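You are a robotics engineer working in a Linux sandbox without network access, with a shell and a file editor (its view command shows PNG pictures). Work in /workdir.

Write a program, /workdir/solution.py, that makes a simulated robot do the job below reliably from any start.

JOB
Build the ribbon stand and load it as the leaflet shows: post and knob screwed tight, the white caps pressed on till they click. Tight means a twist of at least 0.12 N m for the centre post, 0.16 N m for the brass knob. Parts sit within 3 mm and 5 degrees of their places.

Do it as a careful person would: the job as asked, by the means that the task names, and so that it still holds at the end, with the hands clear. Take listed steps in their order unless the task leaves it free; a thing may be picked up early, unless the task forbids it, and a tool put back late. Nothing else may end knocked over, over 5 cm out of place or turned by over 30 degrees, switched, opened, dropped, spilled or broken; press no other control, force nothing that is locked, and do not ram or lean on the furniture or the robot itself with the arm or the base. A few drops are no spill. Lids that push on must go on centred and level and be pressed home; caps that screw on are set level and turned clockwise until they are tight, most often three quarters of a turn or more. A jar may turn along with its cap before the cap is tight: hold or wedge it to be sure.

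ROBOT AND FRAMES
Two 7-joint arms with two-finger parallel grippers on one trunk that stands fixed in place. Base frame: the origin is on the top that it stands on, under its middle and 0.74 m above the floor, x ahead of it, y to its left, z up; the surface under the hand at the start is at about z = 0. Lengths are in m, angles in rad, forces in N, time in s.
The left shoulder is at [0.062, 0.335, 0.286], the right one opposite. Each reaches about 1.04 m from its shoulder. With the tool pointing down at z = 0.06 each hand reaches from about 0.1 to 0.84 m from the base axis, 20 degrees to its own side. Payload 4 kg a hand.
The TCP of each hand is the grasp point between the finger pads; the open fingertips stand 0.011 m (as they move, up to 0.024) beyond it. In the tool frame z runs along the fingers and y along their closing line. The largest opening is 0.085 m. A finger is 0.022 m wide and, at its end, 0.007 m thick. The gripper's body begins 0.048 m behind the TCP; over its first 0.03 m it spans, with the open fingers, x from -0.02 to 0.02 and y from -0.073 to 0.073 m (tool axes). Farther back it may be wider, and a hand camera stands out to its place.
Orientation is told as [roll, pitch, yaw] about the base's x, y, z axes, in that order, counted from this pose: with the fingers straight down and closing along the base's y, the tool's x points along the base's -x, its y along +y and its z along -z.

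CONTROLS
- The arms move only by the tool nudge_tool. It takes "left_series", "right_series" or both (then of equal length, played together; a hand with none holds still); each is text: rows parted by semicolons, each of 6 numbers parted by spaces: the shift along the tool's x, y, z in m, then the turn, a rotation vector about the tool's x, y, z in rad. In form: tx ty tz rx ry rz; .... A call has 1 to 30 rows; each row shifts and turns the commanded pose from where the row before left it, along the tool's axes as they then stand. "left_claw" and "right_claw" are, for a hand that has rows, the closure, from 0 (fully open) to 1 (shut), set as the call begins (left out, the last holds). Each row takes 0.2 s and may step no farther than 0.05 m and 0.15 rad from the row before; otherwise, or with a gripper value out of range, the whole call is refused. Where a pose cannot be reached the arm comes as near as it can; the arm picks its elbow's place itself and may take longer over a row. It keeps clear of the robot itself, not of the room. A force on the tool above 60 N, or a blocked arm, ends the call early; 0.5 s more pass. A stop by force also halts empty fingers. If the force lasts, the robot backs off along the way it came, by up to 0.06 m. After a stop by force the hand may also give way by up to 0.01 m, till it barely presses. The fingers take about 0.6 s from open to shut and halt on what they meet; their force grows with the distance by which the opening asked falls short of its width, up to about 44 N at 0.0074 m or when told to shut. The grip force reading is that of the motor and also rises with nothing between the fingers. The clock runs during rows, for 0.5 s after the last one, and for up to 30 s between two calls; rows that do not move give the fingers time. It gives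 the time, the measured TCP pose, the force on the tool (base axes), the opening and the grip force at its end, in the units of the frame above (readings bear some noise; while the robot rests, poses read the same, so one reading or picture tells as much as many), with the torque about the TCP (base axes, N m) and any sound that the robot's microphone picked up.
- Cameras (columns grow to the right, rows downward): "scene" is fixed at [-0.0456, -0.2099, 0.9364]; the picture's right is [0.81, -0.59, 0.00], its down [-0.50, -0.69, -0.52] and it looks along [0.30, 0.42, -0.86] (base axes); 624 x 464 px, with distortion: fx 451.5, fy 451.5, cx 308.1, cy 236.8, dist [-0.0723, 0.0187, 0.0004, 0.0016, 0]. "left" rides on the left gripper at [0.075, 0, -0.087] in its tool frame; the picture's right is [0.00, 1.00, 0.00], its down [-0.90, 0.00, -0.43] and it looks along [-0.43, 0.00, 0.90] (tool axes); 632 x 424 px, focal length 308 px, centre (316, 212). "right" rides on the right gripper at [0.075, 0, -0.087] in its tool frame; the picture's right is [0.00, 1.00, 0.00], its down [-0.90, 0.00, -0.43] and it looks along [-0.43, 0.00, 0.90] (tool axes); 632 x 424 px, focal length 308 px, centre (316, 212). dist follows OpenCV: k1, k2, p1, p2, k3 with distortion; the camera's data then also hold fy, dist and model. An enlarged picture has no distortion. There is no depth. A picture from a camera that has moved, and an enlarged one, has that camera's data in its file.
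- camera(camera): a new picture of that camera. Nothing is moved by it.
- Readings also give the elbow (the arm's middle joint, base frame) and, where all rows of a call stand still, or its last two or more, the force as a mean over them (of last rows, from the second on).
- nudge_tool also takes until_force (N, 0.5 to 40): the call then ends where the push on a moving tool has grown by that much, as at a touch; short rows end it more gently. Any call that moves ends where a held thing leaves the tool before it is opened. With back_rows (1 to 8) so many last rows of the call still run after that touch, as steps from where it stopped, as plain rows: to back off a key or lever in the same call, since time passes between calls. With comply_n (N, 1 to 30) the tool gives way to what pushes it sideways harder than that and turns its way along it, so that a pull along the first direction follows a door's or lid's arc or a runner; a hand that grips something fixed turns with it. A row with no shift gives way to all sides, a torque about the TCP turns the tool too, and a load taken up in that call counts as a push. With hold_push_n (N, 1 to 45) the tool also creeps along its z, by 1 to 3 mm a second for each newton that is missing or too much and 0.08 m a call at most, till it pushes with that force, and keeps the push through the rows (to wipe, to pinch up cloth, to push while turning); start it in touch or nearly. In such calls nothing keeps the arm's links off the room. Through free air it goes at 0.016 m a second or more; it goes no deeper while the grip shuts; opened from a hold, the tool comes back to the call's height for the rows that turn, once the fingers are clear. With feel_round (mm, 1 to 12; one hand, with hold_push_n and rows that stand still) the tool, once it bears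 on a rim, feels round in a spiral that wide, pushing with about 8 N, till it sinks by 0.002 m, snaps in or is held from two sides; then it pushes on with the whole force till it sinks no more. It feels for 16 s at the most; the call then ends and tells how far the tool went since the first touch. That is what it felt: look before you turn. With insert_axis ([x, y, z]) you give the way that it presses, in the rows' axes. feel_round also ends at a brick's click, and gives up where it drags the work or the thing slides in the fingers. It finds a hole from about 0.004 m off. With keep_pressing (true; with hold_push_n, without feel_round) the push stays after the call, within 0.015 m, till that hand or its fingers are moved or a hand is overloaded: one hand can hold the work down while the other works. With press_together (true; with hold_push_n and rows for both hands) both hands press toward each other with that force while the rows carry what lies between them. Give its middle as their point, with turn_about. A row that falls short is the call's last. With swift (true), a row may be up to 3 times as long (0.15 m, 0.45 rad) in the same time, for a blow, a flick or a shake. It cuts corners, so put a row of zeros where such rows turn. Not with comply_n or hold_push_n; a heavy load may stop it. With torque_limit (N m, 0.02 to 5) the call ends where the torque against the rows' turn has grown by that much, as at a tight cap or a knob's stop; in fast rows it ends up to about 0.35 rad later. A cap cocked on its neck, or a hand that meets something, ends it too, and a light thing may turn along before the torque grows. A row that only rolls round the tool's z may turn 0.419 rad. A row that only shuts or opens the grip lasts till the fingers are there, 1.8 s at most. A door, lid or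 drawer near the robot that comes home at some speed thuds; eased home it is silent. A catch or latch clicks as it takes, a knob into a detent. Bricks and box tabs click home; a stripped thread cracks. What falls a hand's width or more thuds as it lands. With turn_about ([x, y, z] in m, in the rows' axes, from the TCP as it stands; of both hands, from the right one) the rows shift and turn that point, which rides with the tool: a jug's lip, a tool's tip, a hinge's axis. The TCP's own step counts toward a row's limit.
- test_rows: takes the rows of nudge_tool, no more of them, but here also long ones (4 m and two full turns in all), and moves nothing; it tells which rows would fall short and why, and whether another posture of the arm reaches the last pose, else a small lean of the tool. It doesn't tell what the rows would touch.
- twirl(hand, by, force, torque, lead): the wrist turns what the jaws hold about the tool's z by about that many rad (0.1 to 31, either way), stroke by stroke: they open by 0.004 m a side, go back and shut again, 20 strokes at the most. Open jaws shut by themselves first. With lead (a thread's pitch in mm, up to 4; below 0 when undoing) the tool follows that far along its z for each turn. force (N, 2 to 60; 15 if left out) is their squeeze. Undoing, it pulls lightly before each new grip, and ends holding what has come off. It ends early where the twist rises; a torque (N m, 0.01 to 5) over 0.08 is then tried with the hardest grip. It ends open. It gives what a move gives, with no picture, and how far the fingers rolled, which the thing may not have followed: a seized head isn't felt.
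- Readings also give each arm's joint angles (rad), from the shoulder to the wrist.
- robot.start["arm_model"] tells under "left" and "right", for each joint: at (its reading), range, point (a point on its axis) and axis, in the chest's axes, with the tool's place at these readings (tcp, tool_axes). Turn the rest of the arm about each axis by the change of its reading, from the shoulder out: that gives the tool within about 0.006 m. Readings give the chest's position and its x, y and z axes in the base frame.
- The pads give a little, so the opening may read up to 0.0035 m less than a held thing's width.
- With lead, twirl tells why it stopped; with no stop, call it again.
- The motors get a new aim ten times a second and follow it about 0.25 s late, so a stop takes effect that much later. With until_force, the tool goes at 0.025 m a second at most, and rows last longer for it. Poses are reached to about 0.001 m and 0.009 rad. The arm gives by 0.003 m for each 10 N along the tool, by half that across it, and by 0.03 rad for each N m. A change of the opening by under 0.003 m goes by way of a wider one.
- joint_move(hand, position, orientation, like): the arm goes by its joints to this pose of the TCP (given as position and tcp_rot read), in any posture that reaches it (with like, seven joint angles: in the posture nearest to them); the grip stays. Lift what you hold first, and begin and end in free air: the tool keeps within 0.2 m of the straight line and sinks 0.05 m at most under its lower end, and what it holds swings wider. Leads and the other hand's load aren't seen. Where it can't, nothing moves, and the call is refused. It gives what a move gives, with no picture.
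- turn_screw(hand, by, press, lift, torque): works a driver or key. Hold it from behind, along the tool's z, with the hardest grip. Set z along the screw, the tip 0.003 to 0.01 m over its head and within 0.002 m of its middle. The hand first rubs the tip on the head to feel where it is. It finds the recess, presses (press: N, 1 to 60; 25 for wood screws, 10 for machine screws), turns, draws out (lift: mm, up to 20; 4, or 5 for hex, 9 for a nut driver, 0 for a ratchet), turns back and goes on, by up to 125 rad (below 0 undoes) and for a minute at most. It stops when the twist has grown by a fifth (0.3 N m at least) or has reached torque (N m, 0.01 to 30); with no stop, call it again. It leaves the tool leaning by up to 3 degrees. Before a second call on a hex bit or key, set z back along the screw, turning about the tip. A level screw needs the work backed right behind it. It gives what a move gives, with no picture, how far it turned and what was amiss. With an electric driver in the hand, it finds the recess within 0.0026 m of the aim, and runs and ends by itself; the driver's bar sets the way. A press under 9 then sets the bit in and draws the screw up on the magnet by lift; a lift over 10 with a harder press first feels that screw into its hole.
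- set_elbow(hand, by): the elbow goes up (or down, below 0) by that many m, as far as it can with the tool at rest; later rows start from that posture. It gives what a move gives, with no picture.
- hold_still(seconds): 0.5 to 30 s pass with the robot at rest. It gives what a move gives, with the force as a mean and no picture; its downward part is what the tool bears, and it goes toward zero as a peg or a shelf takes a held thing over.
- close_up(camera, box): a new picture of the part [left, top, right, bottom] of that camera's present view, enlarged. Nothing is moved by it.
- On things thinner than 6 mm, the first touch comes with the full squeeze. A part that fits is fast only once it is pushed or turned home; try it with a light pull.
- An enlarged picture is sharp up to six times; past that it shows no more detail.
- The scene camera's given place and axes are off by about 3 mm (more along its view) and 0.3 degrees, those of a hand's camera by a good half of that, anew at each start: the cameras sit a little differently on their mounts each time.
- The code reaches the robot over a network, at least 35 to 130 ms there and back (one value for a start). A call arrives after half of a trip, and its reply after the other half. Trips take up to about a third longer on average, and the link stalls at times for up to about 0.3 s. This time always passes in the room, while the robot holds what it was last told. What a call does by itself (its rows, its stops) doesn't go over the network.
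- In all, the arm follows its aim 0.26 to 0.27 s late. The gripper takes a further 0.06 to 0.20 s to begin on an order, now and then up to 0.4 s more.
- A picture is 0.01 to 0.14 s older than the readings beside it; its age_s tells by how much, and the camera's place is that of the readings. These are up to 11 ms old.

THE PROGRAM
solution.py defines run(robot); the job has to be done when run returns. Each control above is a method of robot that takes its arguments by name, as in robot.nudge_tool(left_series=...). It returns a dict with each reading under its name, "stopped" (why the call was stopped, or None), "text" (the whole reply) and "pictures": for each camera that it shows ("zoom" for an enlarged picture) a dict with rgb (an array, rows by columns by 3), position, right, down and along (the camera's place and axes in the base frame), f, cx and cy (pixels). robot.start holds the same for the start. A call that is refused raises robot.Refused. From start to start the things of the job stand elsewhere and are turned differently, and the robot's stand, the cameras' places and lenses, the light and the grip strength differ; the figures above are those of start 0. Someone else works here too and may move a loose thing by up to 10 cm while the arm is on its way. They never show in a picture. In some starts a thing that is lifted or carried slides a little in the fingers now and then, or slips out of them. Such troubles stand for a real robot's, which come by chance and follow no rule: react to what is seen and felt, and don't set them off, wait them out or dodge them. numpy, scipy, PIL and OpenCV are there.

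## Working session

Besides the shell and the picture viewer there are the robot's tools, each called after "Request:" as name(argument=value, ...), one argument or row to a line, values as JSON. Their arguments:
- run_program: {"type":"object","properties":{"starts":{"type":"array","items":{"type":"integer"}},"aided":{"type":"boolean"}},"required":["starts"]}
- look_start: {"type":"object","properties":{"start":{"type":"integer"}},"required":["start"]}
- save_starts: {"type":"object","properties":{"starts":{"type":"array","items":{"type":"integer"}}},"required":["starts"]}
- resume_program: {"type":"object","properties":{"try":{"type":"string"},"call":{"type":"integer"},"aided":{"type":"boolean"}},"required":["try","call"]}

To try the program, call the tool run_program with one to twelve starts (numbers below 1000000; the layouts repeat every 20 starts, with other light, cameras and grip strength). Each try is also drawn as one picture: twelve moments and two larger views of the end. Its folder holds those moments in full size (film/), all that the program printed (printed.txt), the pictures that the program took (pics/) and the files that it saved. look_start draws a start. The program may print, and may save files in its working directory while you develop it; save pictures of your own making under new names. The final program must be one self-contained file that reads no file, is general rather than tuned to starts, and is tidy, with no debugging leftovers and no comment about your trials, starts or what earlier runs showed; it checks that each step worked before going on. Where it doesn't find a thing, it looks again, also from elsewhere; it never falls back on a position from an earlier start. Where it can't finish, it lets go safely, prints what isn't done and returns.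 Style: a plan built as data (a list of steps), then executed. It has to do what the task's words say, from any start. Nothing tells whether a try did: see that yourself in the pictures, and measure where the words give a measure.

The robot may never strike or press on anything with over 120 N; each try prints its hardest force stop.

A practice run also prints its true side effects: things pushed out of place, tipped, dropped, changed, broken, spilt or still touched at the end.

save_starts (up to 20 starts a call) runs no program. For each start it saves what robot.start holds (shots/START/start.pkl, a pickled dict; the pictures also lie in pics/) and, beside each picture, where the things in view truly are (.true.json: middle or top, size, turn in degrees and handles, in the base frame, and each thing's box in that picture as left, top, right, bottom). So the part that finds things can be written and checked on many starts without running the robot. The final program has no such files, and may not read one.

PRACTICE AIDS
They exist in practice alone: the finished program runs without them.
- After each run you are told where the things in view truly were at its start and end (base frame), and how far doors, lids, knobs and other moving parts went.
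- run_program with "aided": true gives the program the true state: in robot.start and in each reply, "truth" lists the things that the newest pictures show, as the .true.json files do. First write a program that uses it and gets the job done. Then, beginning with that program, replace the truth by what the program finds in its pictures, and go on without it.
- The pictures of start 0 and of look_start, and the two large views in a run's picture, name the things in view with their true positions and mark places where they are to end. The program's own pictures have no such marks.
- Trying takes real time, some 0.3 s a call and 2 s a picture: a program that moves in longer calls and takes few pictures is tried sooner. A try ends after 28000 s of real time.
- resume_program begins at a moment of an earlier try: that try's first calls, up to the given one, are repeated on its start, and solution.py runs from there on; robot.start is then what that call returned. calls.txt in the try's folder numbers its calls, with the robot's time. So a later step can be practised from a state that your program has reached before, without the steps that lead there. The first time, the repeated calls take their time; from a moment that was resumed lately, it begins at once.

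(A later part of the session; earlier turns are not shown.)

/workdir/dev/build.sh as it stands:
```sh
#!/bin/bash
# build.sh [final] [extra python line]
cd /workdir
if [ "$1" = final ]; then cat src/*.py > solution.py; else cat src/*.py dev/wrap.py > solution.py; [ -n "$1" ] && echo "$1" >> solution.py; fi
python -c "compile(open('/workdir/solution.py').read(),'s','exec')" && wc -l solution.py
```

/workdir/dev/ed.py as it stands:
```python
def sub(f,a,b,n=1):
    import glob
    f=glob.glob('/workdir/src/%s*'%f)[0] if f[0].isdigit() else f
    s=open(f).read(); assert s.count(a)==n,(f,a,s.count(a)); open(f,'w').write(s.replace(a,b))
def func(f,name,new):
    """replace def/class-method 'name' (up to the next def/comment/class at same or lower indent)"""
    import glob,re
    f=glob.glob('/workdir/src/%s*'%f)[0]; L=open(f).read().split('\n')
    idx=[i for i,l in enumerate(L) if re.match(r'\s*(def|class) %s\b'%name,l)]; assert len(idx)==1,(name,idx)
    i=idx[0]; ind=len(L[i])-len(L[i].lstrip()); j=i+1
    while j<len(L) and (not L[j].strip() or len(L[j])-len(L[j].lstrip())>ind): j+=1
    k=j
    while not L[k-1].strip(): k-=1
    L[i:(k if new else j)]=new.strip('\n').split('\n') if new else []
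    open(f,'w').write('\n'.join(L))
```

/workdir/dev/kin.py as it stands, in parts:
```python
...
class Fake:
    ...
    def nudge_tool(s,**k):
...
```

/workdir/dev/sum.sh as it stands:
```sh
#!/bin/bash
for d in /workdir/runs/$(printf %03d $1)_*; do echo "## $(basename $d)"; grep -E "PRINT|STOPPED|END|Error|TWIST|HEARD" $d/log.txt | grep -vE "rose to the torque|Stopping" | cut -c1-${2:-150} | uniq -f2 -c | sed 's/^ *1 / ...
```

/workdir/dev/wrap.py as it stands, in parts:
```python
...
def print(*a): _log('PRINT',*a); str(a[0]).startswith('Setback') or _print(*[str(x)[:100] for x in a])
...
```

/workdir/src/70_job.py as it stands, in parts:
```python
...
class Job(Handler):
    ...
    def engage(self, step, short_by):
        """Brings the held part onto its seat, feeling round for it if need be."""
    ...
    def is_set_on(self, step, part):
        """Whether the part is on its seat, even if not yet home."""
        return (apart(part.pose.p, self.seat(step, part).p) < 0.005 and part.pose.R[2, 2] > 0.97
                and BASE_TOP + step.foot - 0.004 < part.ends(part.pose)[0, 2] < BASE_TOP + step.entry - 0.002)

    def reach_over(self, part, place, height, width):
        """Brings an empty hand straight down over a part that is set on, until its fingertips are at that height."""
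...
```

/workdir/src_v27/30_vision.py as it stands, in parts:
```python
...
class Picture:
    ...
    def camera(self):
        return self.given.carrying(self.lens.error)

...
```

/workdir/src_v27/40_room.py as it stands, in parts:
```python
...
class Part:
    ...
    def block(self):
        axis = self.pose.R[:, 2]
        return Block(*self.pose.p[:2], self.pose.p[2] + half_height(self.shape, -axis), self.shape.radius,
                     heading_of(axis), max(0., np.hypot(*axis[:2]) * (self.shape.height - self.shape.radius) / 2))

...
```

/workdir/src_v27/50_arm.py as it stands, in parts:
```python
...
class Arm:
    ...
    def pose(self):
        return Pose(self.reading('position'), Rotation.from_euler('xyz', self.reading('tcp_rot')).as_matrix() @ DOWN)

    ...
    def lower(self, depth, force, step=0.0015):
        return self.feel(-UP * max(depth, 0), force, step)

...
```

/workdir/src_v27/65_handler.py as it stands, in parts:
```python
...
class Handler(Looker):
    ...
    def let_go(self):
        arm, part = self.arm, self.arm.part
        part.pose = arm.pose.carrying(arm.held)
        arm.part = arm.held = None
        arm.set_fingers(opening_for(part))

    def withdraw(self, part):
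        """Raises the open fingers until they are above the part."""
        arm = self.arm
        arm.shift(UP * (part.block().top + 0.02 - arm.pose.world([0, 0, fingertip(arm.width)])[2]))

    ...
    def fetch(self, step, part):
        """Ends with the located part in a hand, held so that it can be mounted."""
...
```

View /workdir/runs/032_start307/film.png

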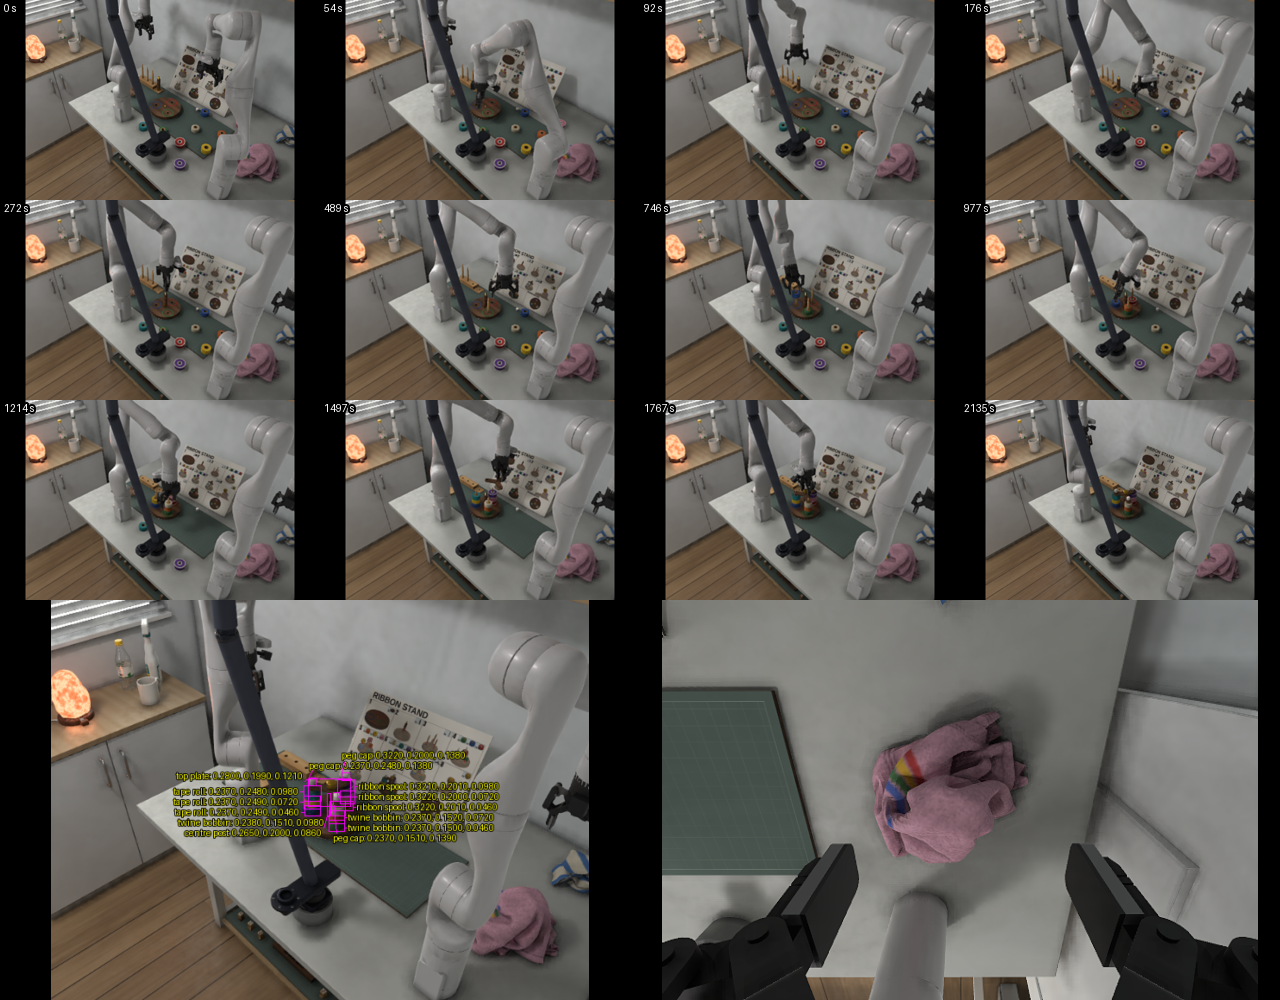

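```bash
cd /workdir && awk '$1>=890 && $1<=1010 {printf "%s:%s ", $1, substr($4,1,5)}' runs/032_start307/calls.txt; echo; for f in runs/02[3-6]*/log.txt runs/030*/log.txt; do echo -n "$(grep -c 'HEARD snap' $f) "; done; echo; grep -h -A1 "HEARD snap" runs/02[5-6]*/log.txt runs/030*/log.txt | grep -v -e HEARD -e '^--' | awk '{print $3,$5,$NF}' | sort | uniq -c | sort -k1nr | head -30;  grep -h -B9 -A8 "14\. " runs/030*/log.txt | grep -E "lower|HEARD|inspect ->" | cut -c1-170 | head -40
```

```text
890:close 891:joint 892:joint 893:hold_ 894:close 895:joint 896:hold_ 897:close 898:nudge 899:joint 900:joint 901:nudge 902:joint 903:twirl 904:twirl 905:twirl 906:nudge 907:nudge 908:nudge 909:nudge 910:joint 911:joint 912:joint 913:joint 914:joint 915:joint 916:nudge 917:hold_ 918:close 919:joint 920:hold_ 921:close 922:joint 923:hold_ 924:close 925:joint 926:joint 927:joint 928:hold_ 929:close 930:joint 931:hold_ 932:close 933:nudge 934:joint 935:hold_ 936:close 937:nudge 938:joint 939:nudge 940:nudge 941:joint 942:joint 943:joint 944:joint 945:hold_ 946:close 947:hold_ 948:camer 949:hold_ 950:close 951:joint 952:joint 953:joint 954:nudge 955:nudge 956:nudge 957:nudge 958:joint 959:joint 960:nudge 961:joint 962:nudge 963:nudge 964:joint 965:nudge 966:hold_ 967:close 968:joint 969:joint 970:hold_ 971:close 972:joint 973:hold_ 974:close 975:joint 976:joint 977:hold_ 978:close 979:joint 980:hold_ 981:close 982:nudge 983:joint 984:hold_ 985:close 986:nudge 987:joint 988:nudge 989:nudge 990:joint 991:joint 992:hold_ 993:close 994:hold_ 995:camer 996:hold_ 997:close 998:joint 999:nudge 1000:nudge 1001:nudge 1002:joint 1003:nudge 1004:hold_ 1005:close 1006:joint 1007:joint 1008:hold_ 1009:close 1010:joint 
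2 0 0 0 1 0 0 1 2 3 3 3 3 3 3 3 3 0 3 3 0 3 3 3 3 3 3 3 3 3 3 3 3 3 3 3 3 3 3 3 
      8 lower 0.018 None
      8 lower 3. 0.1277]
      7 lower 3. ]
      5 lower 3. 0.1279]
      4 lower 3. 0.1274]
      4 lower 3. 0.1275]
      4 lower 3. 0.1276]
      4 lower 3. 0.1278]
      4 lower 3. 0.1281]
      3 lower 3. 0.1271]
      3 lower 3. 0.1272]
      2 lower 3. 0.1282]
      2 lower 3. 0.1283]
      1 lower 3. 0.1264]
      1 lower 3. 0.1268]
      1 lower 3. 0.1269]
      1 lower 3. 0.1273]
      1 lower 3. 0.1285]
      1 lower 3. 0.1287]
      1 lower 3. 0.1288]
      1 lower 3. 0.1289]
  96  218.6    inspect -> [0.1102 0.2517 0.0093] ax[-0.007  0.004  1.   ] clarity 0.95
 107  240.1    inspect -> [0.1472 0.3412 0.009 ] ax[-1.     0.001 -0.027] clarity 0.38
 118  263.6    inspect -> [0.0457 0.2646 0.0116] ax[-0.015  0.634  0.773] clarity 0.39
 130  293.0    inspect -> [0.1293 0.1203 0.01  ] ax[0.009 0.005 1.   ] clarity 0.94
```

```bash
cd /workdir && grep -h -B12 -A9 "lower \[ *0.018 14" runs/02[56]*/log.txt runs/030*/log.txt | grep -E "lower|HEARD|fit .* inspect" | cut -c1-175 | head -50; sed -n '955,966p' runs/032_start307/calls.txt; head -3 runs/032_start307/calls.txt; cat > solution.py <<'EOF'
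def run(robot):
    r=robot.start
    print({k:v for k,v in r.items() if k in('heard','stopped','left_position','left_contact_force','clock','left_gripper_width')})
    print([(t['centre'],t.get('tilt')) for t in robot.camera(camera='left').get('truth',[]) if 'cap' in t['name'] or 'peg' in t['name']])
    r=robot.nudge_tool(left_series='0 0 -0.01 0 0 0;0 0 -0.01 0 0 0'); print(r.get('heard'))
    print([(t['centre'],t.get('tilt')) for t in robot.camera(camera='left').get('truth',[]) if 'cap' in t['name']])
EOF
```

```text
 754 1439.1    lower [0.0209 3.    ] -> True [0.2876 0.1948 0.1646] F[1.  0.2 2. ] foot [0.287  0.199  0.1383]
 757 1443.5    lower [0.0207 3.    ] -> True [0.2888 0.1973 0.1549] F[ 1.5 -1.1  0.5] foot [0.2882 0.2014 0.1286]
 762 1450.2    lower [0.0079 5.     0.003 ] -> False [0.2876 0.2011 0.1778] F[-0.3  0.7 -1.6] foot None
 764 1454.7 HEARD snap
 764 1454.7    lower [ 0.018 14.     0.001] -> True [0.2893 0.2012 0.1709] F[-0.4 -0.6  3.5] foot None
 773 1464.6   fit 171 inspect<g CAP [0.2887 0.2002 0.1377] ax[0.017 0.03  0.999] share 0.45 sup 0.058 d [ 2.  -0.9  0.2] true-fit [0.3 0.8 0.3]
 773 1464.6   fit 172 inspect<g CAP [0.2887 0.2002 0.1377] ax[0.018 0.035 0.999] share 0.45 sup 0.058 d [ 0. -0.  0.] true-fit [0.3 0.8 0.3]
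 799 1499.8    lower [0.0209 3.    ] -> True [0.2846 0.3006 0.1667] F[-1.7 -1.6 -1. ] foot [0.2866 0.2983 0.1318]
 804 1508.7    lower [0.0082 5.     0.003 ] -> False [0.2863 0.2985 0.1807] F[ 0.1 -0.5 -0.3] foot None
 806 1513.5 HEARD snap
 806 1513.5    lower [ 0.018 14.     0.001] -> True [0.2871 0.298  0.1708] F[-0.8 -0.7  2.1] foot None
 815 1524.0   fit 180 inspect<g CAP [0.2857 0.2971 0.1377] ax[-0.016  0.004  1.   ] share 0.48 sup 0.071 d [-1.2 -1.2  0.2] true-fit [0.3 0.9 0.3]
 815 1524.0   fit 181 inspect<g CAP [0.2857 0.2971 0.1377] ax[-0.017  0.004  1.   ] share 0.49 sup 0.071 d [ 0. -0.  0.] true-fit [0.3 0.9 0.3]
 844 1569.1    lower [0.0207 3.    ] -> True [0.3746 0.2456 0.1606] F[-0.7  3.2 -0.1] foot [0.3707 0.2504 0.1325]
 850 1580.7    lower [0.0082 5.     0.003 ] -> False [0.3704 0.2492 0.1833] F[-0.2 -0.1 -0.1] foot None
 852 1586.0 HEARD snap
 852 1586.0    lower [ 0.018 14.     0.001] -> False [0.3713 0.2513 0.1705] F[ 0.2 -0.4  8.9] foot None
 860 1593.4   fit 190 inspect<g CAP [0.3707 0.2515 0.1376] ax[-0.003  0.005  1.   ] share 0.51 sup 0.077 d [0.  2.1 0.1] 
 860 1593.4   fit 191 inspect<g CAP [0.3707 0.2515 0.1376] ax[-0.002  0.006  1.   ] share 0.51 sup 0.077 d [-0. -0. -0.] 
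 790 1607.5    lower [0.0209 3.    ] -> True [0.2863 0.2019 0.1578] F[-1.   0.2  0.8] foot [0.2862 0.2025 0.1309]
 795 1615.4    lower [0.0084 5.     0.003 ] -> False [0.2864 0.2023 0.1803] F[-0.5 -0.4 -0.1] foot None
 797 1620.1 HEARD snap
 797 1620.1    lower [ 0.018 14.     0.001] -> True [0.2866 0.2023 0.1708] F[-0.5  0.5  1.8] foot None
 805 1629.2   fit 177 inspect<g CAP [0.2858 0.2031 0.1372] ax[-0.011  0.011  1.   ] share 0.51 sup 0.078 d [-1.3  0.8 -0.3] true-fit [ 0.2 -0.1  0.8]
 805 1629.2   fit 178 inspect<g CAP [0.2858 0.2031 0.1372] ax[-0.011  0.01   1.   ] share 0.51 sup 0.078 d [-0.  0. -0.] true-fit [ 0.2 -0.1  0.8]
 859 1704.0    lower [0.0212 3.    ] -> True [0.2895 0.2938 0.1611] F[1.7 0.3 0.2] foot [0.2877 0.2999 0.1327]
 865 1712.7    lower [0.008 5.    0.003] -> False [0.2878 0.3008 0.1817] F[-0.2  0.  -0.8] foot None
 867 1717.9 HEARD snap
 867 1717.9    lower [ 0.018 14.     0.001] -> True [0.289  0.2996 0.1709] F[-1.1  0.4  2.1] foot None
 875 1727.3   fit 191 inspect<g CAP [0.2889 0.2998 0.1373] ax[-0.012 -0.012  1.   ] share 0.55 sup 0.091 d [ 1.8  0.5 -0.2] 
 875 1727.3   fit 192 inspect<g CAP [0.2889 0.2998 0.1373] ax[-0.01  -0.014  1.   ] share 0.55 sup 0.091 d [-0.  0. -0.] 
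 917 1789.4    lower [0.0204 3.    ] -> True [0.3797 0.2489 0.162 ] F[ 0.6 -0.5 -0.6] foot [0.3706 0.2493 0.1338]
 923 1797.3    lower [0.0079 5.     0.003 ] -> False [0.3707 0.2494 0.1843] F[ 0.  -0.2 -0.2] foot None
 925 1803.0 HEARD snap
 925 1803.0    lower [ 0.018 14.     0.001] -> True [0.3712 0.2496 0.1708] F[-0.2  0.1  2.8] foot None
 933 1811.6   fit 204 inspect<g CAP [0.3717 0.2487 0.1376] ax[-0.018 -0.014  1.   ] share 0.52 sup 0.084 d [ 0.2 -2.1  0.1] true-fit [-0.7  0.3  0.4]
 933 1811.6   fit 205 inspect<g CAP [0.3717 0.2487 0.1376] ax[-0.017 -0.013  1.   ] share 0.52 sup 0.084 d [ 0. -0. -0.] true-fit [-0.7  0.3  0.4]
 762 1531.5    lower [0.021 3.   ] -> True [0.2876 0.2016 0.1559] F[ 2.1 -0.2  0.7] foot [0.2873 0.2018 0.1284]
 767 1538.8    lower [0.0076 5.     0.003 ] -> False [0.2874 0.202  0.178 ] F[-0.3  0.6  0.6] foot None
 769 1543.9 HEARD snap
 769 1543.9    lower [ 0.018 14.     0.001] -> True [0.2876 0.2025 0.1709] F[ 0.1 -0.9  2.3] foot None
 777 1551.4   fit 176 inspect<g CAP [0.2883 0.2013 0.1374] ax[0.008 0.009 1.   ] share 0.50 sup 0.074 d [ 1.8 -0.5 -0.1] true-fit [-0.3 -0.3  0.6]
 777 1551.4   fit 177 inspect<g CAP [0.2883 0.2013 0.1374] ax[0.009 0.009 1.   ] share 0.50 sup 0.074 d [-0. -0.  0.] true-fit [-0.3 -0.3  0.6]
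 830 1658.9    lower [0.0209 3.    ] -> True [0.2908 0.1912 0.162 ] F[-1.5 -1.9  1. ] foot [0.2869 0.1984 0.1337]
 836 1666.8    lower [0.008 5.    0.003] -> False [0.2875 0.198  0.1839] F[0.3 0.3 0.4] foot None
 838 1672.2 HEARD snap
 838 1672.2    lower [ 0.018 14.     0.001] -> False [0.2874 0.198  0.1703] F[ 1.   0.9 13.7] foot None
 847 1682.9   fit 189 inspect<g CAP [0.2856 0.1977 0.1374] ax[-0.035 -0.01   0.999] share 0.53 sup 0.087 d [-1.7 -0.8 -0.1] 
 847 1682.9   fit 190 inspect<g CAP [0.2856 0.1977 0.1374] ax[-0.036 -0.011  0.999] share 0.53 sup 0.087 d [ 0.  0. -0.] 
955 1974.1 s nudge_tool
956 1975.1 s nudge_tool
957 1976.4 s nudge_tool
958 1977.8 s joint_move
959 1985.0 s joint_move
960 1986.2 s nudge_tool
961 1987.2 s joint_move
962 1990.5 s nudge_tool
963 1991.3 s nudge_tool
964 1993.1 s joint_move
965 1994.5 s nudge_tool
966 1995.7 s hold_still
1 6.1 s joint_move
2 7.3 s hold_still
3 7.3 s camera
```

Request:
resume_program(
  try="runs/032_start307",
  call=962,
  aided=true,
)

```text
start 307: the program ran to its end; ended at 1992 s after 3 calls; force stops 0; side effects: none; picture: runs/033_start307/film.png
truly, at the start (base frame, m): stand peg middle [0.37, 0.52, 0.076], turned -90.0 degrees; stand peg middle [0.37, 0.47, 0.076], turned -90.0 degrees; stand peg middle [0.37, 0.42, 0.076], turned -90.0 degrees; ribbon spool middle [0.129, -0.04, 0.017], turned -179.0 degrees; ribbon spool middle [0.475, -0.178, 0.013], turned 24.0 degrees; ribbon spool middle [0.031, -0.127, 0.013], turned -96.0 degrees; tape roll middle [0.401, 0.014, 0.02], turned -173.0 degrees; tape roll middle [0.191, -0.157, 0.02], turned -69.0 degrees; tape roll middle [0.075, 0.18, 0.013], turned 88.0 degrees; twine bobbin middle [0.129, 0.081, 0.017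], turned 149.0 degrees; twine bobbin middle [0.328, -0.154, 0.02], turned -167.0 degrees; twine bobbin middle [0.262, -0.03, 0.02], turned -10.0 degrees; top plate middle [0.239, 0.482, 0.027], turned -80.0 degrees; centre post middle [0.37, 0.365, 0.066], turned -90.0 degrees; peg cap middle [0.397, 0.065, 0.017], turned -166.0 degrees; peg cap middle [0.373, 0.567, 0.017], turned -180.0 degrees
truly, at the end (base frame, m): stand peg middle [0.321, 0.2, 0.076], turned -60.0 degrees; stand peg middle [0.237, 0.248, 0.076], turned 140.0 degrees; ribbon spool middle [0.322, 0.201, 0.046], turned -177.0 degrees; ribbon spool middle [0.322, 0.2, 0.072], turned -132.0 degrees; ribbon spool middle [0.321, 0.2, 0.098], turned -104.0 degrees; tape roll middle [0.237, 0.249, 0.046], turned 157.0 degrees; tape roll middle [0.236, 0.249, 0.072], turned -39.0 degrees; tape roll middle [0.238, 0.248, 0.098], turned 132.0 degrees; twine bobbin middle [0.237, 0.15, 0.046], turned 75.0 degrees; twine bobbin middle [0.237, 0.152, 0.072], turned -167.0 degrees; twine bobbin middle [0.238, 0.151, 0.098], turned 20.0 degrees; top plate middle [0.279, 0.199, 0.121], turned -91.0 degrees; centre post middle [0.265, 0.2, 0.086], turned -90.0 degrees; peg cap middle [0.397, 0.065, 0.017], turned -167.0 degrees; peg cap middle [0.24, 0.388, 0.017], turned -94.0 degrees; peg cap middle [0.237, 0.151, 0.138], turned 130.0 degrees
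{'stopped': "stopped in row 18 (left hand): the force on the tool changed by as much as was asked; the commanded pose now lies on the row's line, as far along as the tool got", 'clock': 1991.2, 'left_position': [0.2401, 0.151, 0.1708], 'left_contact_force': [-0.2, 0.3, 2.5], 'left_gripper_width': 0.0001, 'heard': 'snap'}
[([0.321, 0.2, 0.076], 0), ([0.237, 0.248, 0.076], 0), ([0.237, 0.152, 0.076], 0), ([0.397, 0.065, 0.017], 0), ([0.24, 0.388, 0.017], 0)]
None
[([0.397, 0.065, 0.017], 0), ([0.24, 0.388, 0.017], 0)]
```

```bash
cd /workdir && cat > /tmp/e.py <<'EOF'
exec(open('/workdir/dev/ed.py').read())
func('70','click_on','''
    def click_on(self, step, part):
        if not self.is_set_on(step, part):
            self.left.clicked = self.right.clicked = False
            self.fetch(step, part)
            self.engage(step, 0.006)
            self.let_go()
            self.withdraw(part)
        for depth, force in ((0.018, 14.), (0.022, 20.)):
            if not (self.left.clicked or self.right.clicked):
                self.reach_over(part, part.pose.p, part.block().top + 0.005, 0.)
                self.arm.lower(depth, force, 0.001)
                self.withdraw(part)
        if not (self.left.clicked or self.right.clicked):
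            print(f'No click was heard from the {part.name}, so only its height tells whether it is home.')
''')
EOF
python /tmp/e.py; dev/build.sh; python dev/undef.py | grep -v "unused local"; python dev/kin.py 0
```

```text
1834 solution.py
unused globals {'run'}
unused methods set()
long lines []
0 sim 874 calls 530 cpu 12 ['put knob']
```

Request:
run_program(
  starts=[414,416,417,418,409,419,407,404],
)

```text
start 414: the program ran to its end; ended at 1567 s after 796 calls; force stops 0; side effects: none; picture: runs/034_start414/film.png
truly, at the start (base frame, m): stand peg middle [0.42, 0.57, 0.076], turned -90.0 degrees; stand peg middle [0.42, 0.52, 0.076], turned -90.0 degrees; stand peg middle [0.42, 0.47, 0.076], turned -90.0 degrees; ribbon spool middle [0.577, -0.139, 0.013], turned 79.0 degrees; ribbon spool middle [0.44, 0.112, 0.02], turned 104.0 degrees; ribbon spool middle [0.228, 0.075, 0.02], turned -95.0 degrees; tape roll middle [0.235, -0.116, 0.02], turned -29.0 degrees; tape roll middle [0.305, -0.007, 0.02], turned -117.0 degrees; tape roll middle [0.223, -0.037, 0.02], turned 148.0 degrees; twine bobbin middle [0.18, 0.18, 0.017], turned -16.0 degrees; twine bobbin middle [0.538, 0.003, 0.013], turned -126.0 degrees; top plate middle [0.289, 0.532, 0.027], turned -80.0 degrees; centre post middle [0.42, 0.415, 0.066], turned -90.0 degrees; peg cap middle [0.269, 0.414, 0.017], turned -15.0 degrees; peg cap middle [0.138, 0.379, 0.01], turned -54.0 degrees; peg cap middle [0.359, 0.103, 0.017], turned 85.0 degrees
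truly, at the end (base frame, m): stand peg middle [0.287, 0.299, 0.076], turned -60.0 degrees; ribbon spool middle [0.372, 0.251, 0.046], turned 35.0 degrees; ribbon spool middle [0.372, 0.25, 0.072], turned 74.0 degrees; ribbon spool middle [0.371, 0.249, 0.098], turned -96.0 degrees; tape roll middle [0.287, 0.299, 0.046], turned 61.0 degrees; tape roll middle [0.287, 0.299, 0.072], turned -103.0 degrees; tape roll middle [0.288, 0.299, 0.098], turned 104.0 degrees; twine bobbin middle [0.287, 0.202, 0.046], turned -75.0 degrees; twine bobbin middle [0.287, 0.202, 0.072], turned -169.0 degrees; twine bobbin middle [0.287, 0.202, 0.098], turned -126.0 degrees; top plate middle [0.329, 0.25, 0.121], turned -91.0 degrees; centre post middle [0.315, 0.25, 0.086], turned -120.0 degrees; peg cap middle [0.287, 0.299, 0.138], turned -30.0 degrees; peg cap middle [0.372, 0.25, 0.138], turned -51.0 degrees; peg cap middle [0.287, 0.202, 0.138], turned 102.0 degrees; brass knob middle [0.315, 0.25, 0.137], turned -76.0 degrees
The ribbon stand is built and loaded.

start 416: the program ran to its end; ended at 1767 s after 880 calls; force stops 0; side effects: none; picture: runs/034_start416/film.png
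truly, at the start (base frame, m): stand peg middle [0.42, 0.57, 0.076], turned -90.0 degrees; stand peg middle [0.42, 0.52, 0.076], turned -90.0 degrees; stand peg middle [0.42, 0.47, 0.076], turned -90.0 degrees; ribbon spool middle [0.332, -0.146, 0.017], turned -9.0 degrees; ribbon spool middle [0.452, 0.078, 0.02], turned 170.0 degrees; ribbon spool middle [0.357, -0.056, 0.02], turned -45.0 degrees; tape roll middle [0.543, -0.104, 0.013], turned 48.0 degrees; tape roll middle [0.538, -0.022, 0.013], turned -119.0 degrees; tape roll middle [0.319, 0.101, 0.02], turned 25.0 degrees; twine bobbin middle [0.167, 0.079, 0.013], turned -142.0 degrees; twine bobbin middle [0.173, 0.171, 0.013], turned 51.0 degrees; top plate middle [0.289, 0.532, 0.027], turned -80.0 degrees; centre post middle [0.42, 0.415, 0.066], turned -90.0 degrees; peg cap middle [0.448, 0.64, 0.013], turned -149.0 degrees; peg cap middle [0.182, 0.312, 0.01], turned 118.0 degrees; peg cap middle [0.494, 0.592, 0.01], turned -55.0 degrees
truly, at the end (base frame, m): stand peg middle [0.371, 0.25, 0.076], turned -136.0 degrees; stand peg middle [0.287, 0.299, 0.076], turned -78.0 degrees; ribbon spool middle [0.372, 0.251, 0.046], turned -40.0 degrees; ribbon spool middle [0.371, 0.251, 0.072], turned 140.0 degrees; ribbon spool middle [0.37, 0.251, 0.098], turned 0.0 degrees; tape roll middle [0.287, 0.299, 0.046], turned -57.0 degrees; tape roll middle [0.287, 0.3, 0.072], turned 121.0 degrees; tape roll middle [0.287, 0.299, 0.098], turned 25.0 degrees; twine bobbin middle [0.287, 0.202, 0.046], turned -71.0 degrees; twine bobbin middle [0.287, 0.202, 0.072], turned 128.0 degrees; twine bobbin middle [0.288, 0.202, 0.098], turned 80.0 degrees; top plate middle [0.329, 0.25, 0.121], turned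 -91.0 degrees; centre post middle [0.315, 0.25, 0.086], turned -135.0 degrees; peg cap middle [0.287, 0.202, 0.138], turned -144.0 degrees; peg cap middle [0.371, 0.25, 0.138], turned 118.0 degrees; peg cap middle [0.287, 0.299, 0.138], turned -70.0 degrees
The ribbon stand is built and loaded.

start 417: the program ran to its end; ended at 1718 s after 884 calls; force stops 0; side effects: none; picture: runs/034_start417/film.png
truly, at the start (base frame, m): stand peg middle [0.42, 0.57, 0.076], turned -90.0 degrees; stand peg middle [0.42, 0.52, 0.076], turned -90.0 degrees; stand peg middle [0.42, 0.47, 0.076], turned -90.0 degrees; ribbon spool middle [0.321, -0.033, 0.02], turned -157.0 degrees; ribbon spool middle [0.53, -0.075, 0.013], turned -148.0 degrees; ribbon spool middle [0.297, 0.101, 0.02], turned -14.0 degrees; tape roll middle [0.282, -0.12, 0.02], turned 123.0 degrees; tape roll middle [0.141, 0.121, 0.013], turned -90.0 degrees; tape roll middle [0.457, 0.147, 0.02], turned 179.0 degrees; twine bobbin middle [0.453, 0.075, 0.02], turned 79.0 degrees; twine bobbin middle [0.207, 0.011, 0.02], turned -130.0 degrees; top plate middle [0.289, 0.532, 0.027], turned -80.0 degrees; centre post middle [0.42, 0.415, 0.066], turned -90.0 degrees; peg cap middle [0.153, 0.343, 0.01], turned 10.0 degrees; peg cap middle [0.173, 0.228, 0.01], turned 130.0 degrees; brass knob middle [0.29, 0.393, 0.019], turned 18.0 degrees
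truly, at the end (base frame, m): stand peg middle [0.287, 0.299, 0.076], turned -60.0 degrees; stand peg middle [0.287, 0.202, 0.076], turned -149.0 degrees; ribbon spool middle [0.372, 0.251, 0.046], turned -172.0 degrees; ribbon spool middle [0.372, 0.251, 0.072], turned 77.0 degrees; ribbon spool middle [0.372, 0.25, 0.098], turned -29.0 degrees; tape roll middle [0.288, 0.299, 0.046], turned -147.0 degrees; tape roll middle [0.288, 0.299, 0.072], turned -16.0 degrees; tape roll middle [0.288, 0.298, 0.098], turned -152.0 degrees; twine bobbin middle [0.288, 0.201, 0.046], turned 64.0 degrees; twine bobbin middle [0.288, 0.202, 0.072], turned -115.0 degrees; twine bobbin middle [0.288, 0.202, 0.098], turned -26.0 degrees; top plate middle [0.329, 0.25, 0.121], turned -90.0 degrees; centre post middle [0.315, 0.25, 0.086], turned -120.0 degrees; peg cap middle [0.287, 0.202, 0.138], turned 40.0 degrees; peg cap middle [0.371, 0.25, 0.138], turned 84.0 degrees; peg cap middle [0.287, 0.299, 0.138], turned 169.0 degrees
The ribbon stand is built and loaded.

start 418: the program ran to its end; ended at 1591 s after 826 calls; force stops 0; side effects: none; picture: runs/034_start418/film.png
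truly, at the start (base frame, m): stand peg middle [0.42, 0.57, 0.076], turned -90.0 degrees; stand peg middle [0.42, 0.52, 0.076], turned -90.0 degrees; stand peg middle [0.42, 0.47, 0.076], turned -90.0 degrees; ribbon spool middle [0.259, -0.006, 0.02], turned 119.0 degrees; ribbon spool middle [0.433, -0.179, 0.013], turned 77.0 degrees; ribbon spool middle [0.378, 0.105, 0.02], turned -87.0 degrees; tape roll middle [0.152, -0.094, 0.013], turned -122.0 degrees; tape roll middle [0.056, 0.108, 0.013], turned -135.0 degrees; tape roll middle [0.454, 0.306, 0.02], turned -14.0 degrees; twine bobbin middle [0.135, 0.074, 0.013], turned -80.0 degrees; twine bobbin middle [0.146, 0.163, 0.013], turned 159.0 degrees; twine bobbin middle [0.334, -0.116, 0.02], turned -67.0 degrees; top plate middle [0.289, 0.532, 0.027], turned -80.0 degrees; centre post middle [0.42, 0.415, 0.066], turned -90.0 degrees; peg cap middle [0.447, 0.224, 0.017], turned 43.0 degrees; peg cap middle [0.128, 0.269, 0.01], turned 96.0 degrees
truly, at the end (base frame, m): stand peg middle [0.371, 0.25, 0.076], turned -135.0 degrees; stand peg middle [0.287, 0.299, 0.076], turned -59.0 degrees; ribbon spool middle [0.372, 0.251, 0.046], turned 118.0 degrees; ribbon spool middle [0.371, 0.25, 0.072], turned 33.0 degrees; ribbon spool middle [0.371, 0.251, 0.098], turned -87.0 degrees; tape roll middle [0.287, 0.299, 0.046], turned -63.0 degrees; tape roll middle [0.287, 0.299, 0.072], turned -59.0 degrees; tape roll middle [0.288, 0.298, 0.098], turned -73.0 degrees; twine bobbin middle [0.288, 0.201, 0.046], turned 176.0 degrees; twine bobbin middle [0.288, 0.202, 0.072], turned 160.0 degrees; twine bobbin middle [0.288, 0.201, 0.098], turned -67.0 degrees; top plate middle [0.33, 0.25, 0.121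], turned -89.0 degrees; peg cap middle [0.288, 0.201, 0.138], turned 28.0 degrees; peg cap middle [0.371, 0.25, 0.138], turned 110.0 degrees; peg cap middle [0.287, 0.299, 0.138], turned 23.0 degrees; brass knob middle [0.315, 0.25, 0.137], turned 0.0 degrees
The ribbon stand is built and loaded.

start 409: the program ran to its end; ended at 1739 s after 933 calls; force stops 0; side effects: none; picture: runs/034_start409/film.png
truly, at the start (base frame, m): stand peg middle [0.42, 0.47, 0.076], turned -90.0 degrees; stand peg middle [0.42, 0.42, 0.076], turned -90.0 degrees; stand peg middle [0.42, 0.37, 0.076], turned -90.0 degrees; ribbon spool middle [0.33, -0.092, 0.02], turned -90.0 degrees; ribbon spool middle [0.443, -0.177, 0.02], turned -139.0 degrees; ribbon spool middle [0.452, 0.171, 0.02], turned -90.0 degrees; tape roll middle [0.216, -0.018, 0.02], turned -99.0 degrees; tape roll middle [0.33, -0.008, 0.02], turned -90.0 degrees; tape roll middle [0.458, -0.273, 0.013], turned -150.0 degrees; twine bobbin middle [0.35, -0.173, 0.02], turned 13.0 degrees; twine bobbin middle [0.438, -0.038, 0.02], turned -46.0 degrees; top plate middle [0.289, 0.432, 0.027], turned -80.0 degrees; centre post middle [0.42, 0.315, 0.066], turned -90.0 degrees; peg cap middle [0.177, 0.066, 0.01], turned 87.0 degrees; peg cap middle [0.529, 0.39, 0.01], turned -54.0 degrees; brass knob middle [0.135, 0.422, 0.012], turned 165.0 degrees
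truly, at the end (base frame, m): stand peg middle [0.371, 0.15, 0.076], turned -90.0 degrees; stand peg middle [0.287, 0.101, 0.076], turned -133.0 degrees; ribbon spool middle [0.371, 0.15, 0.046], turned -104.0 degrees; ribbon spool middle [0.371, 0.15, 0.072], turned -169.0 degrees; ribbon spool middle [0.371, 0.15, 0.098], turned -91.0 degrees; tape roll middle [0.287, 0.198, 0.046], turned -28.0 degrees; tape roll middle [0.287, 0.199, 0.072], turned -45.0 degrees; tape roll middle [0.287, 0.198, 0.098], turned -149.0 degrees; twine bobbin middle [0.287, 0.102, 0.046], turned -13.0 degrees; twine bobbin middle [0.286, 0.102, 0.072], turned 149.0 degrees; twine bobbin middle [0.287, 0.102, 0.098], turned -46.0 degrees; top plate middle [0.33, 0.15, 0.121], turned -90.0 degrees; centre post middle [0.315, 0.15, 0.086], turned -90.0 degrees; peg cap middle [0.287, 0.199, 0.138], turned -155.0 degrees; peg cap middle [0.287, 0.101, 0.138], turned -54.0 degrees; peg cap middle [0.371, 0.15, 0.138], turned -131.0 degrees
The ribbon stand is built and loaded.

start 419: the program ran to its end; ended at 1913 s after 990 calls; force stops 0; side effects: none; picture: runs/034_start419/film.png
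truly, at the start (base frame, m): stand peg middle [0.42, 0.57, 0.076], turned -90.0 degrees; stand peg middle [0.42, 0.52, 0.076], turned -90.0 degrees; stand peg middle [0.42, 0.47, 0.076], turned -90.0 degrees; ribbon spool middle [0.175, 0.072, 0.017], turned -164.0 degrees; ribbon spool middle [0.416, -0.076, 0.02], turned -90.0 degrees; ribbon spool middle [0.242, -0.1, 0.02], turned -38.0 degrees; tape roll middle [0.343, 0.082, 0.02], turned 26.0 degrees; tape roll middle [0.171, 0.322, 0.016], turned 1.0 degrees; tape roll middle [0.474, -0.18, 0.013], turned 140.0 degrees; twine bobbin middle [0.457, 0.046, 0.02], turned 58.0 degrees; twine bobbin middle [0.33, -0.093, 0.02], turned 139.0 degrees; twine bobbin middle [0.507, -0.09, 0.013], turned 98.0 degrees; top plate middle [0.289, 0.532, 0.027], turned -80.0 degrees; centre post middle [0.42, 0.415, 0.066], turned -90.0 degrees; peg cap middle [0.137, 0.536, 0.01], turned -28.0 degrees; peg cap middle [0.515, 0.345, 0.01], turned 42.0 degrees
truly, at the end (base frame, m): stand peg middle [0.371, 0.25, 0.076], turned -76.0 degrees; stand peg middle [0.287, 0.299, 0.076], turned -180.0 degrees; stand peg middle [0.287, 0.202, 0.076], turned -149.0 degrees; ribbon spool middle [0.371, 0.25, 0.046], turned -163.0 degrees; ribbon spool middle [0.371, 0.25, 0.072], turned -90.0 degrees; ribbon spool middle [0.371, 0.25, 0.098], turned -38.0 degrees; tape roll middle [0.287, 0.3, 0.046], turned 55.0 degrees; tape roll middle [0.287, 0.3, 0.072], turned 39.0 degrees; tape roll middle [0.288, 0.299, 0.098], turned 141.0 degrees; twine bobbin middle [0.286, 0.203, 0.046], turned -2.0 degrees; twine bobbin middle [0.287, 0.202, 0.072], turned 135.0 degrees; twine bobbin middle [0.287, 0.203, 0.098], turned 112.0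 degrees; top plate middle [0.329, 0.25, 0.121], turned -90.0 degrees; peg cap middle [0.287, 0.299, 0.138], turned -27.0 degrees; peg cap middle [0.517, 0.393, 0.01], turned -1.0 degrees; peg cap middle [0.287, 0.202, 0.138], turned 58.0 degrees
Stopping, as the white cap could not be mounted. Not mounted: white cap.

start 407: the program ran to its end; ended at 2103 s after 1019 calls; force stops 0; side effects: none; picture: runs/034_start407/film.png
truly, at the start (base frame, m): stand peg middle [0.37, 0.52, 0.076], turned -90.0 degrees; stand peg middle [0.37, 0.47, 0.076], turned -90.0 degrees; stand peg middle [0.37, 0.42, 0.076], turned -90.0 degrees; ribbon spool middle [0.129, -0.04, 0.017], turned -179.0 degrees; ribbon spool middle [0.475, -0.178, 0.013], turned 24.0 degrees; ribbon spool middle [0.031, -0.127, 0.013], turned -96.0 degrees; tape roll middle [0.401, 0.014, 0.02], turned -173.0 degrees; tape roll middle [0.191, -0.157, 0.02], turned -70.0 degrees; tape roll middle [0.075, 0.18, 0.013], turned 88.0 degrees; twine bobbin middle [0.129, 0.081, 0.017], turned 149.0 degrees; twine bobbin middle [0.328, -0.154, 0.02], turned -167.0 degrees; twine bobbin middle [0.262, -0.03, 0.02], turned -10.0 degrees; top plate middle [0.239, 0.482, 0.027], turned -80.0 degrees; centre post middle [0.37, 0.365, 0.066], turned -90.0 degrees; peg cap middle [0.397, 0.065, 0.017], turned -167.0 degrees; peg cap middle [0.24, 0.388, 0.017], turned -94.0 degrees
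truly, at the end (base frame, m): ribbon spool middle [0.321, 0.201, 0.046], turned -165.0 degrees; ribbon spool middle [0.321, 0.2, 0.072], turned 100.0 degrees; ribbon spool middle [0.321, 0.201, 0.098], turned -96.0 degrees; tape roll middle [0.236, 0.25, 0.046], turned 157.0 degrees; tape roll middle [0.236, 0.249, 0.072], turned -54.0 degrees; tape roll middle [0.236, 0.248, 0.098], turned 104.0 degrees; twine bobbin middle [0.237, 0.15, 0.046], turned 75.0 degrees; twine bobbin middle [0.237, 0.151, 0.072], turned -131.0 degrees; twine bobbin middle [0.238, 0.151, 0.098], turned 5.0 degrees; top plate middle [0.279, 0.199, 0.121], turned -90.0 degrees; centre post middle [0.265, 0.2, 0.086], turned -95.0 degrees; peg cap middle [0.236, 0.249, 0.138], turned -166.0 degrees; peg cap middle [0.32, 0.2, 0.138], turned -4.0 degrees; peg cap middle [0.237, 0.151, 0.138], turned 121.0 degrees; brass knob middle [0.265, 0.2, 0.137], turned 104.0 degrees; pink t-shirt middle [0.289, -0.375, 0.035], its own corners (two of the hem, then the upper outer ends) [[0.208, -0.371, 0.002], [0.284, -0.352, 0.001], [0.305, -0.473, 0.001], [0.228, -0.302, 0.003]], the middle of its top edge [0.381, -0.428, 0.002], 17% lying open
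The ribbon stand is built and loaded.

start 404: the program ran to its end; ended at 1666 s after 846 calls; force stops 0; side effects: none; picture: runs/034_start404/film.png
truly, at the start (base frame, m): stand peg middle [0.37, 0.32, 0.076], turned -90.0 degrees; stand peg middle [0.37, 0.27, 0.076], turned -90.0 degrees; stand peg middle [0.37, 0.22, 0.076], turned -90.0 degrees; ribbon spool middle [0.081, -0.23, 0.013], turned 118.0 degrees; ribbon spool middle [0.193, -0.329, 0.02], turned -180.0 degrees; ribbon spool middle [0.467, -0.407, 0.013], turned -116.0 degrees; tape roll middle [0.268, -0.402, 0.017], turned -81.0 degrees; tape roll middle [0.181, -0.428, 0.013], turned -151.0 degrees; tape roll middle [0.399, -0.235, 0.02], turned 101.0 degrees; twine bobbin middle [0.131, -0.093, 0.017], turned -177.0 degrees; twine bobbin middle [0.34, -0.328, 0.02], turned 92.0 degrees; twine bobbin middle [0.54, -0.224, 0.013], turned -69.0 degrees; top plate middle [0.239, 0.282, 0.027], turned -80.0 degrees; centre post middle [0.37, 0.165, 0.066], turned -90.0 degrees; peg cap middle [0.452, 0.293, 0.01], turned 132.0 degrees; peg cap middle [0.35, -0.122, 0.017], turned 113.0 degrees
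truly, at the end (base frame, m): stand peg middle [0.321, 0.0, 0.076], turned -90.0 degrees; ribbon spool middle [0.321, 0.0, 0.046], turned 105.0 degrees; ribbon spool middle [0.321, 0.0, 0.072], turned -180.0 degrees; ribbon spool middle [0.32, 0.001, 0.098], turned -118.0 degrees; tape roll middle [0.238, 0.048, 0.046], turned -111.0 degrees; tape roll middle [0.237, 0.047, 0.072], turned -16.0 degrees; tape roll middle [0.236, 0.048, 0.098], turned 115.0 degrees; twine bobbin middle [0.236, -0.049, 0.046], turned 108.0 degrees; twine bobbin middle [0.236, -0.049, 0.072], turned 166.0 degrees; twine bobbin middle [0.237, -0.048, 0.098], turned -84.0 degrees; top plate middle [0.278, -0.001, 0.121], turned -90.0 degrees; centre post middle [0.265, 0.0, 0.086], turned -90.0 degrees; peg cap middle [0.321, 0.0, 0.138], turned 161.0 degrees; peg cap middle [0.237, -0.049, 0.138], turned 173.0 degrees; peg cap middle [0.237, 0.048, 0.138], turned -174.0 degrees; brass knob middle [0.265, 0.0, 0.137], turned 103.0 degrees
The ribbon stand is built and loaded.
```

```bash
cd /workdir; dev/sum.sh 34 130 | grep -vE "TWIST|HEARD snap|torque grew|END cpu|built and"; n=$(grep "===" runs/034_start419/log.txt | tail -1 | awk '{print $1}'); awk -v n=$n '$1>=n' runs/034_start419/log.txt | grep -E "inspect ->|grasp|PRINT|lower|pick_up|fingers 0.000" | cut -c1-150 | head -60
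```

```text
## 034_start404
   584 1113.7  the fingers did not close squarely on the purple spool.
## 034_start407
   418  873.9  the orange bobbin is no longer where it was seen.
## 034_start409
## 034_start414
## 034_start416
   325  702.4  the blue tape does not sit right.
   584 1113.8  the teal tape is no longer where it was seen.
## 034_start417
## 034_start418
## 034_start419
      3  852 1663.7 PRINT no grasp
   884 1728.2  the hands cannot get at the white cap.
   896 1748.4 PRINT no grasp
   896 1748.4  the hands cannot get at the white cap.
   907 1767.0 PRINT no grasp
   907 1767.0  the hands cannot get at the white cap.
   918 1785.8 PRINT no grasp
   918 1785.8  the hands cannot get at the white cap.
   929 1803.9 PRINT no grasp
   929 1803.9  the hands cannot get at the white cap.
   942 1826.5 PRINT no grasp
   942 1826.5  the hands cannot get at the white cap.
   953 1845.2 PRINT no grasp
   953 1845.2  the hands cannot get at the white cap.
   964 1863.8 PRINT no grasp
   964 1863.8  the hands cannot get at the white cap.
   975 1883.0 PRINT no grasp
   975 1883.0  the hands cannot get at the white cap.
   986 1901.7 PRINT no grasp
   986 1901.7  the hands cannot get at the white cap.
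 845 1652.7    inspect -> [0.2865 0.2987 0.137 ] ax[-0.017 -0.024  1.   ] clarity 1.02
 852 1663.7    inspect -> [0.514  0.3448 0.01  ] ax[-0.674  0.738  0.027] clarity 1.00
 852 1663.7 PRINT no grasp
 855 1673.3     fingers 0.000 -> 0.0000 20.3 N F[-0.2  0.4  0.2] [ 0.3792 -0.3502  0.2801]
 859 1683.3    lower [0.03  4.    0.003] -> False [0.5063 0.3105 0.0289] F[0.3 0.1 0.8] foot None
 870 1700.7    inspect -> [0.5158 0.3688 0.0096] ax[-0.181  0.983  0.018] clarity 0.94
 870 1700.7 PRINT no grasp
 871 1704.2     fingers 0.000 -> 0.0003 20.3 N F[ 0.1 -0.6 -0.6] [0.5102 0.2811 0.127 ]
 874 1712.6    lower [0.03  4.    0.003] -> False [0.5048 0.3378 0.0299] F[ 0.  -0.4 -0.5] foot None
 884 1728.2    inspect -> [0.5171 0.393  0.0098] ax[0.009 1.    0.015] clarity 0.88
 884 1728.2 PRINT no grasp
 884 1728.2 PRINT Setback: the hands cannot get at the white cap.
 896 1748.4    inspect -> [0.5173 0.3927 0.0099] ax[0.015 1.    0.012] clarity 0.92
 896 1748.4 PRINT no grasp
 896 1748.4 PRINT Setback: the hands cannot get at the white cap.
 907 1767.0    inspect -> [0.5171 0.3928 0.0106] ax[0.011 1.    0.014] clarity 0.88
 907 1767.0 PRINT no grasp
 907 1767.0 PRINT Setback: the hands cannot get at the white cap.
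 918 1785.8    inspect -> [0.5173 0.3926 0.0101] ax[0.017 1.    0.011] clarity 0.93
 918 1785.8 PRINT no grasp
 918 1785.8 PRINT Setback: the hands cannot get at the white cap.
 929 1803.9    inspect -> [0.5173 0.3928 0.0098] ax[0.016 1.    0.011] clarity 0.91
 929 1803.9 PRINT no grasp
 929 1803.9 PRINT Setback: the hands cannot get at the white cap.
 942 1826.5    inspect -> [0.5173 0.3927 0.0101] ax[0.015 1.    0.012] clarity 0.93
 942 1826.5 PRINT no grasp
 942 1826.5 PRINT Setback: the hands cannot get at the white cap.
 953 1845.2    inspect -> [0.5174 0.3927 0.0095] ax[0.017 1.    0.009] clarity 0.94
 953 1845.2 PRINT no grasp
 953 1845.2 PRINT Setback: the hands cannot get at the white cap.
 964 1863.8    inspect -> [0.5172 0.3927 0.0101] ax[0.022 1.    0.013] clarity 0.93
 964 1863.8 PRINT no grasp
 964 1863.8 PRINT Setback: the hands cannot get at the white cap.
 975 1883.0    inspect -> [0.5172 0.3928 0.0096] ax[0.009 1.    0.008] clarity 0.88
 975 1883.0 PRINT no grasp
 975 1883.0 PRINT Setback: the hands cannot get at the white cap.
 986 1901.7    inspect -> [0.5171 0.3927 0.0106] ax[0.011 1.    0.015] clarity 0.86
 986 1901.7 PRINT no grasp
 986 1901.7 PRINT Setback: the hands cannot get at the white cap.
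 986 1901.7 PRINT Stopping, as the white cap could not be mounted. Not mounted: white cap.
```

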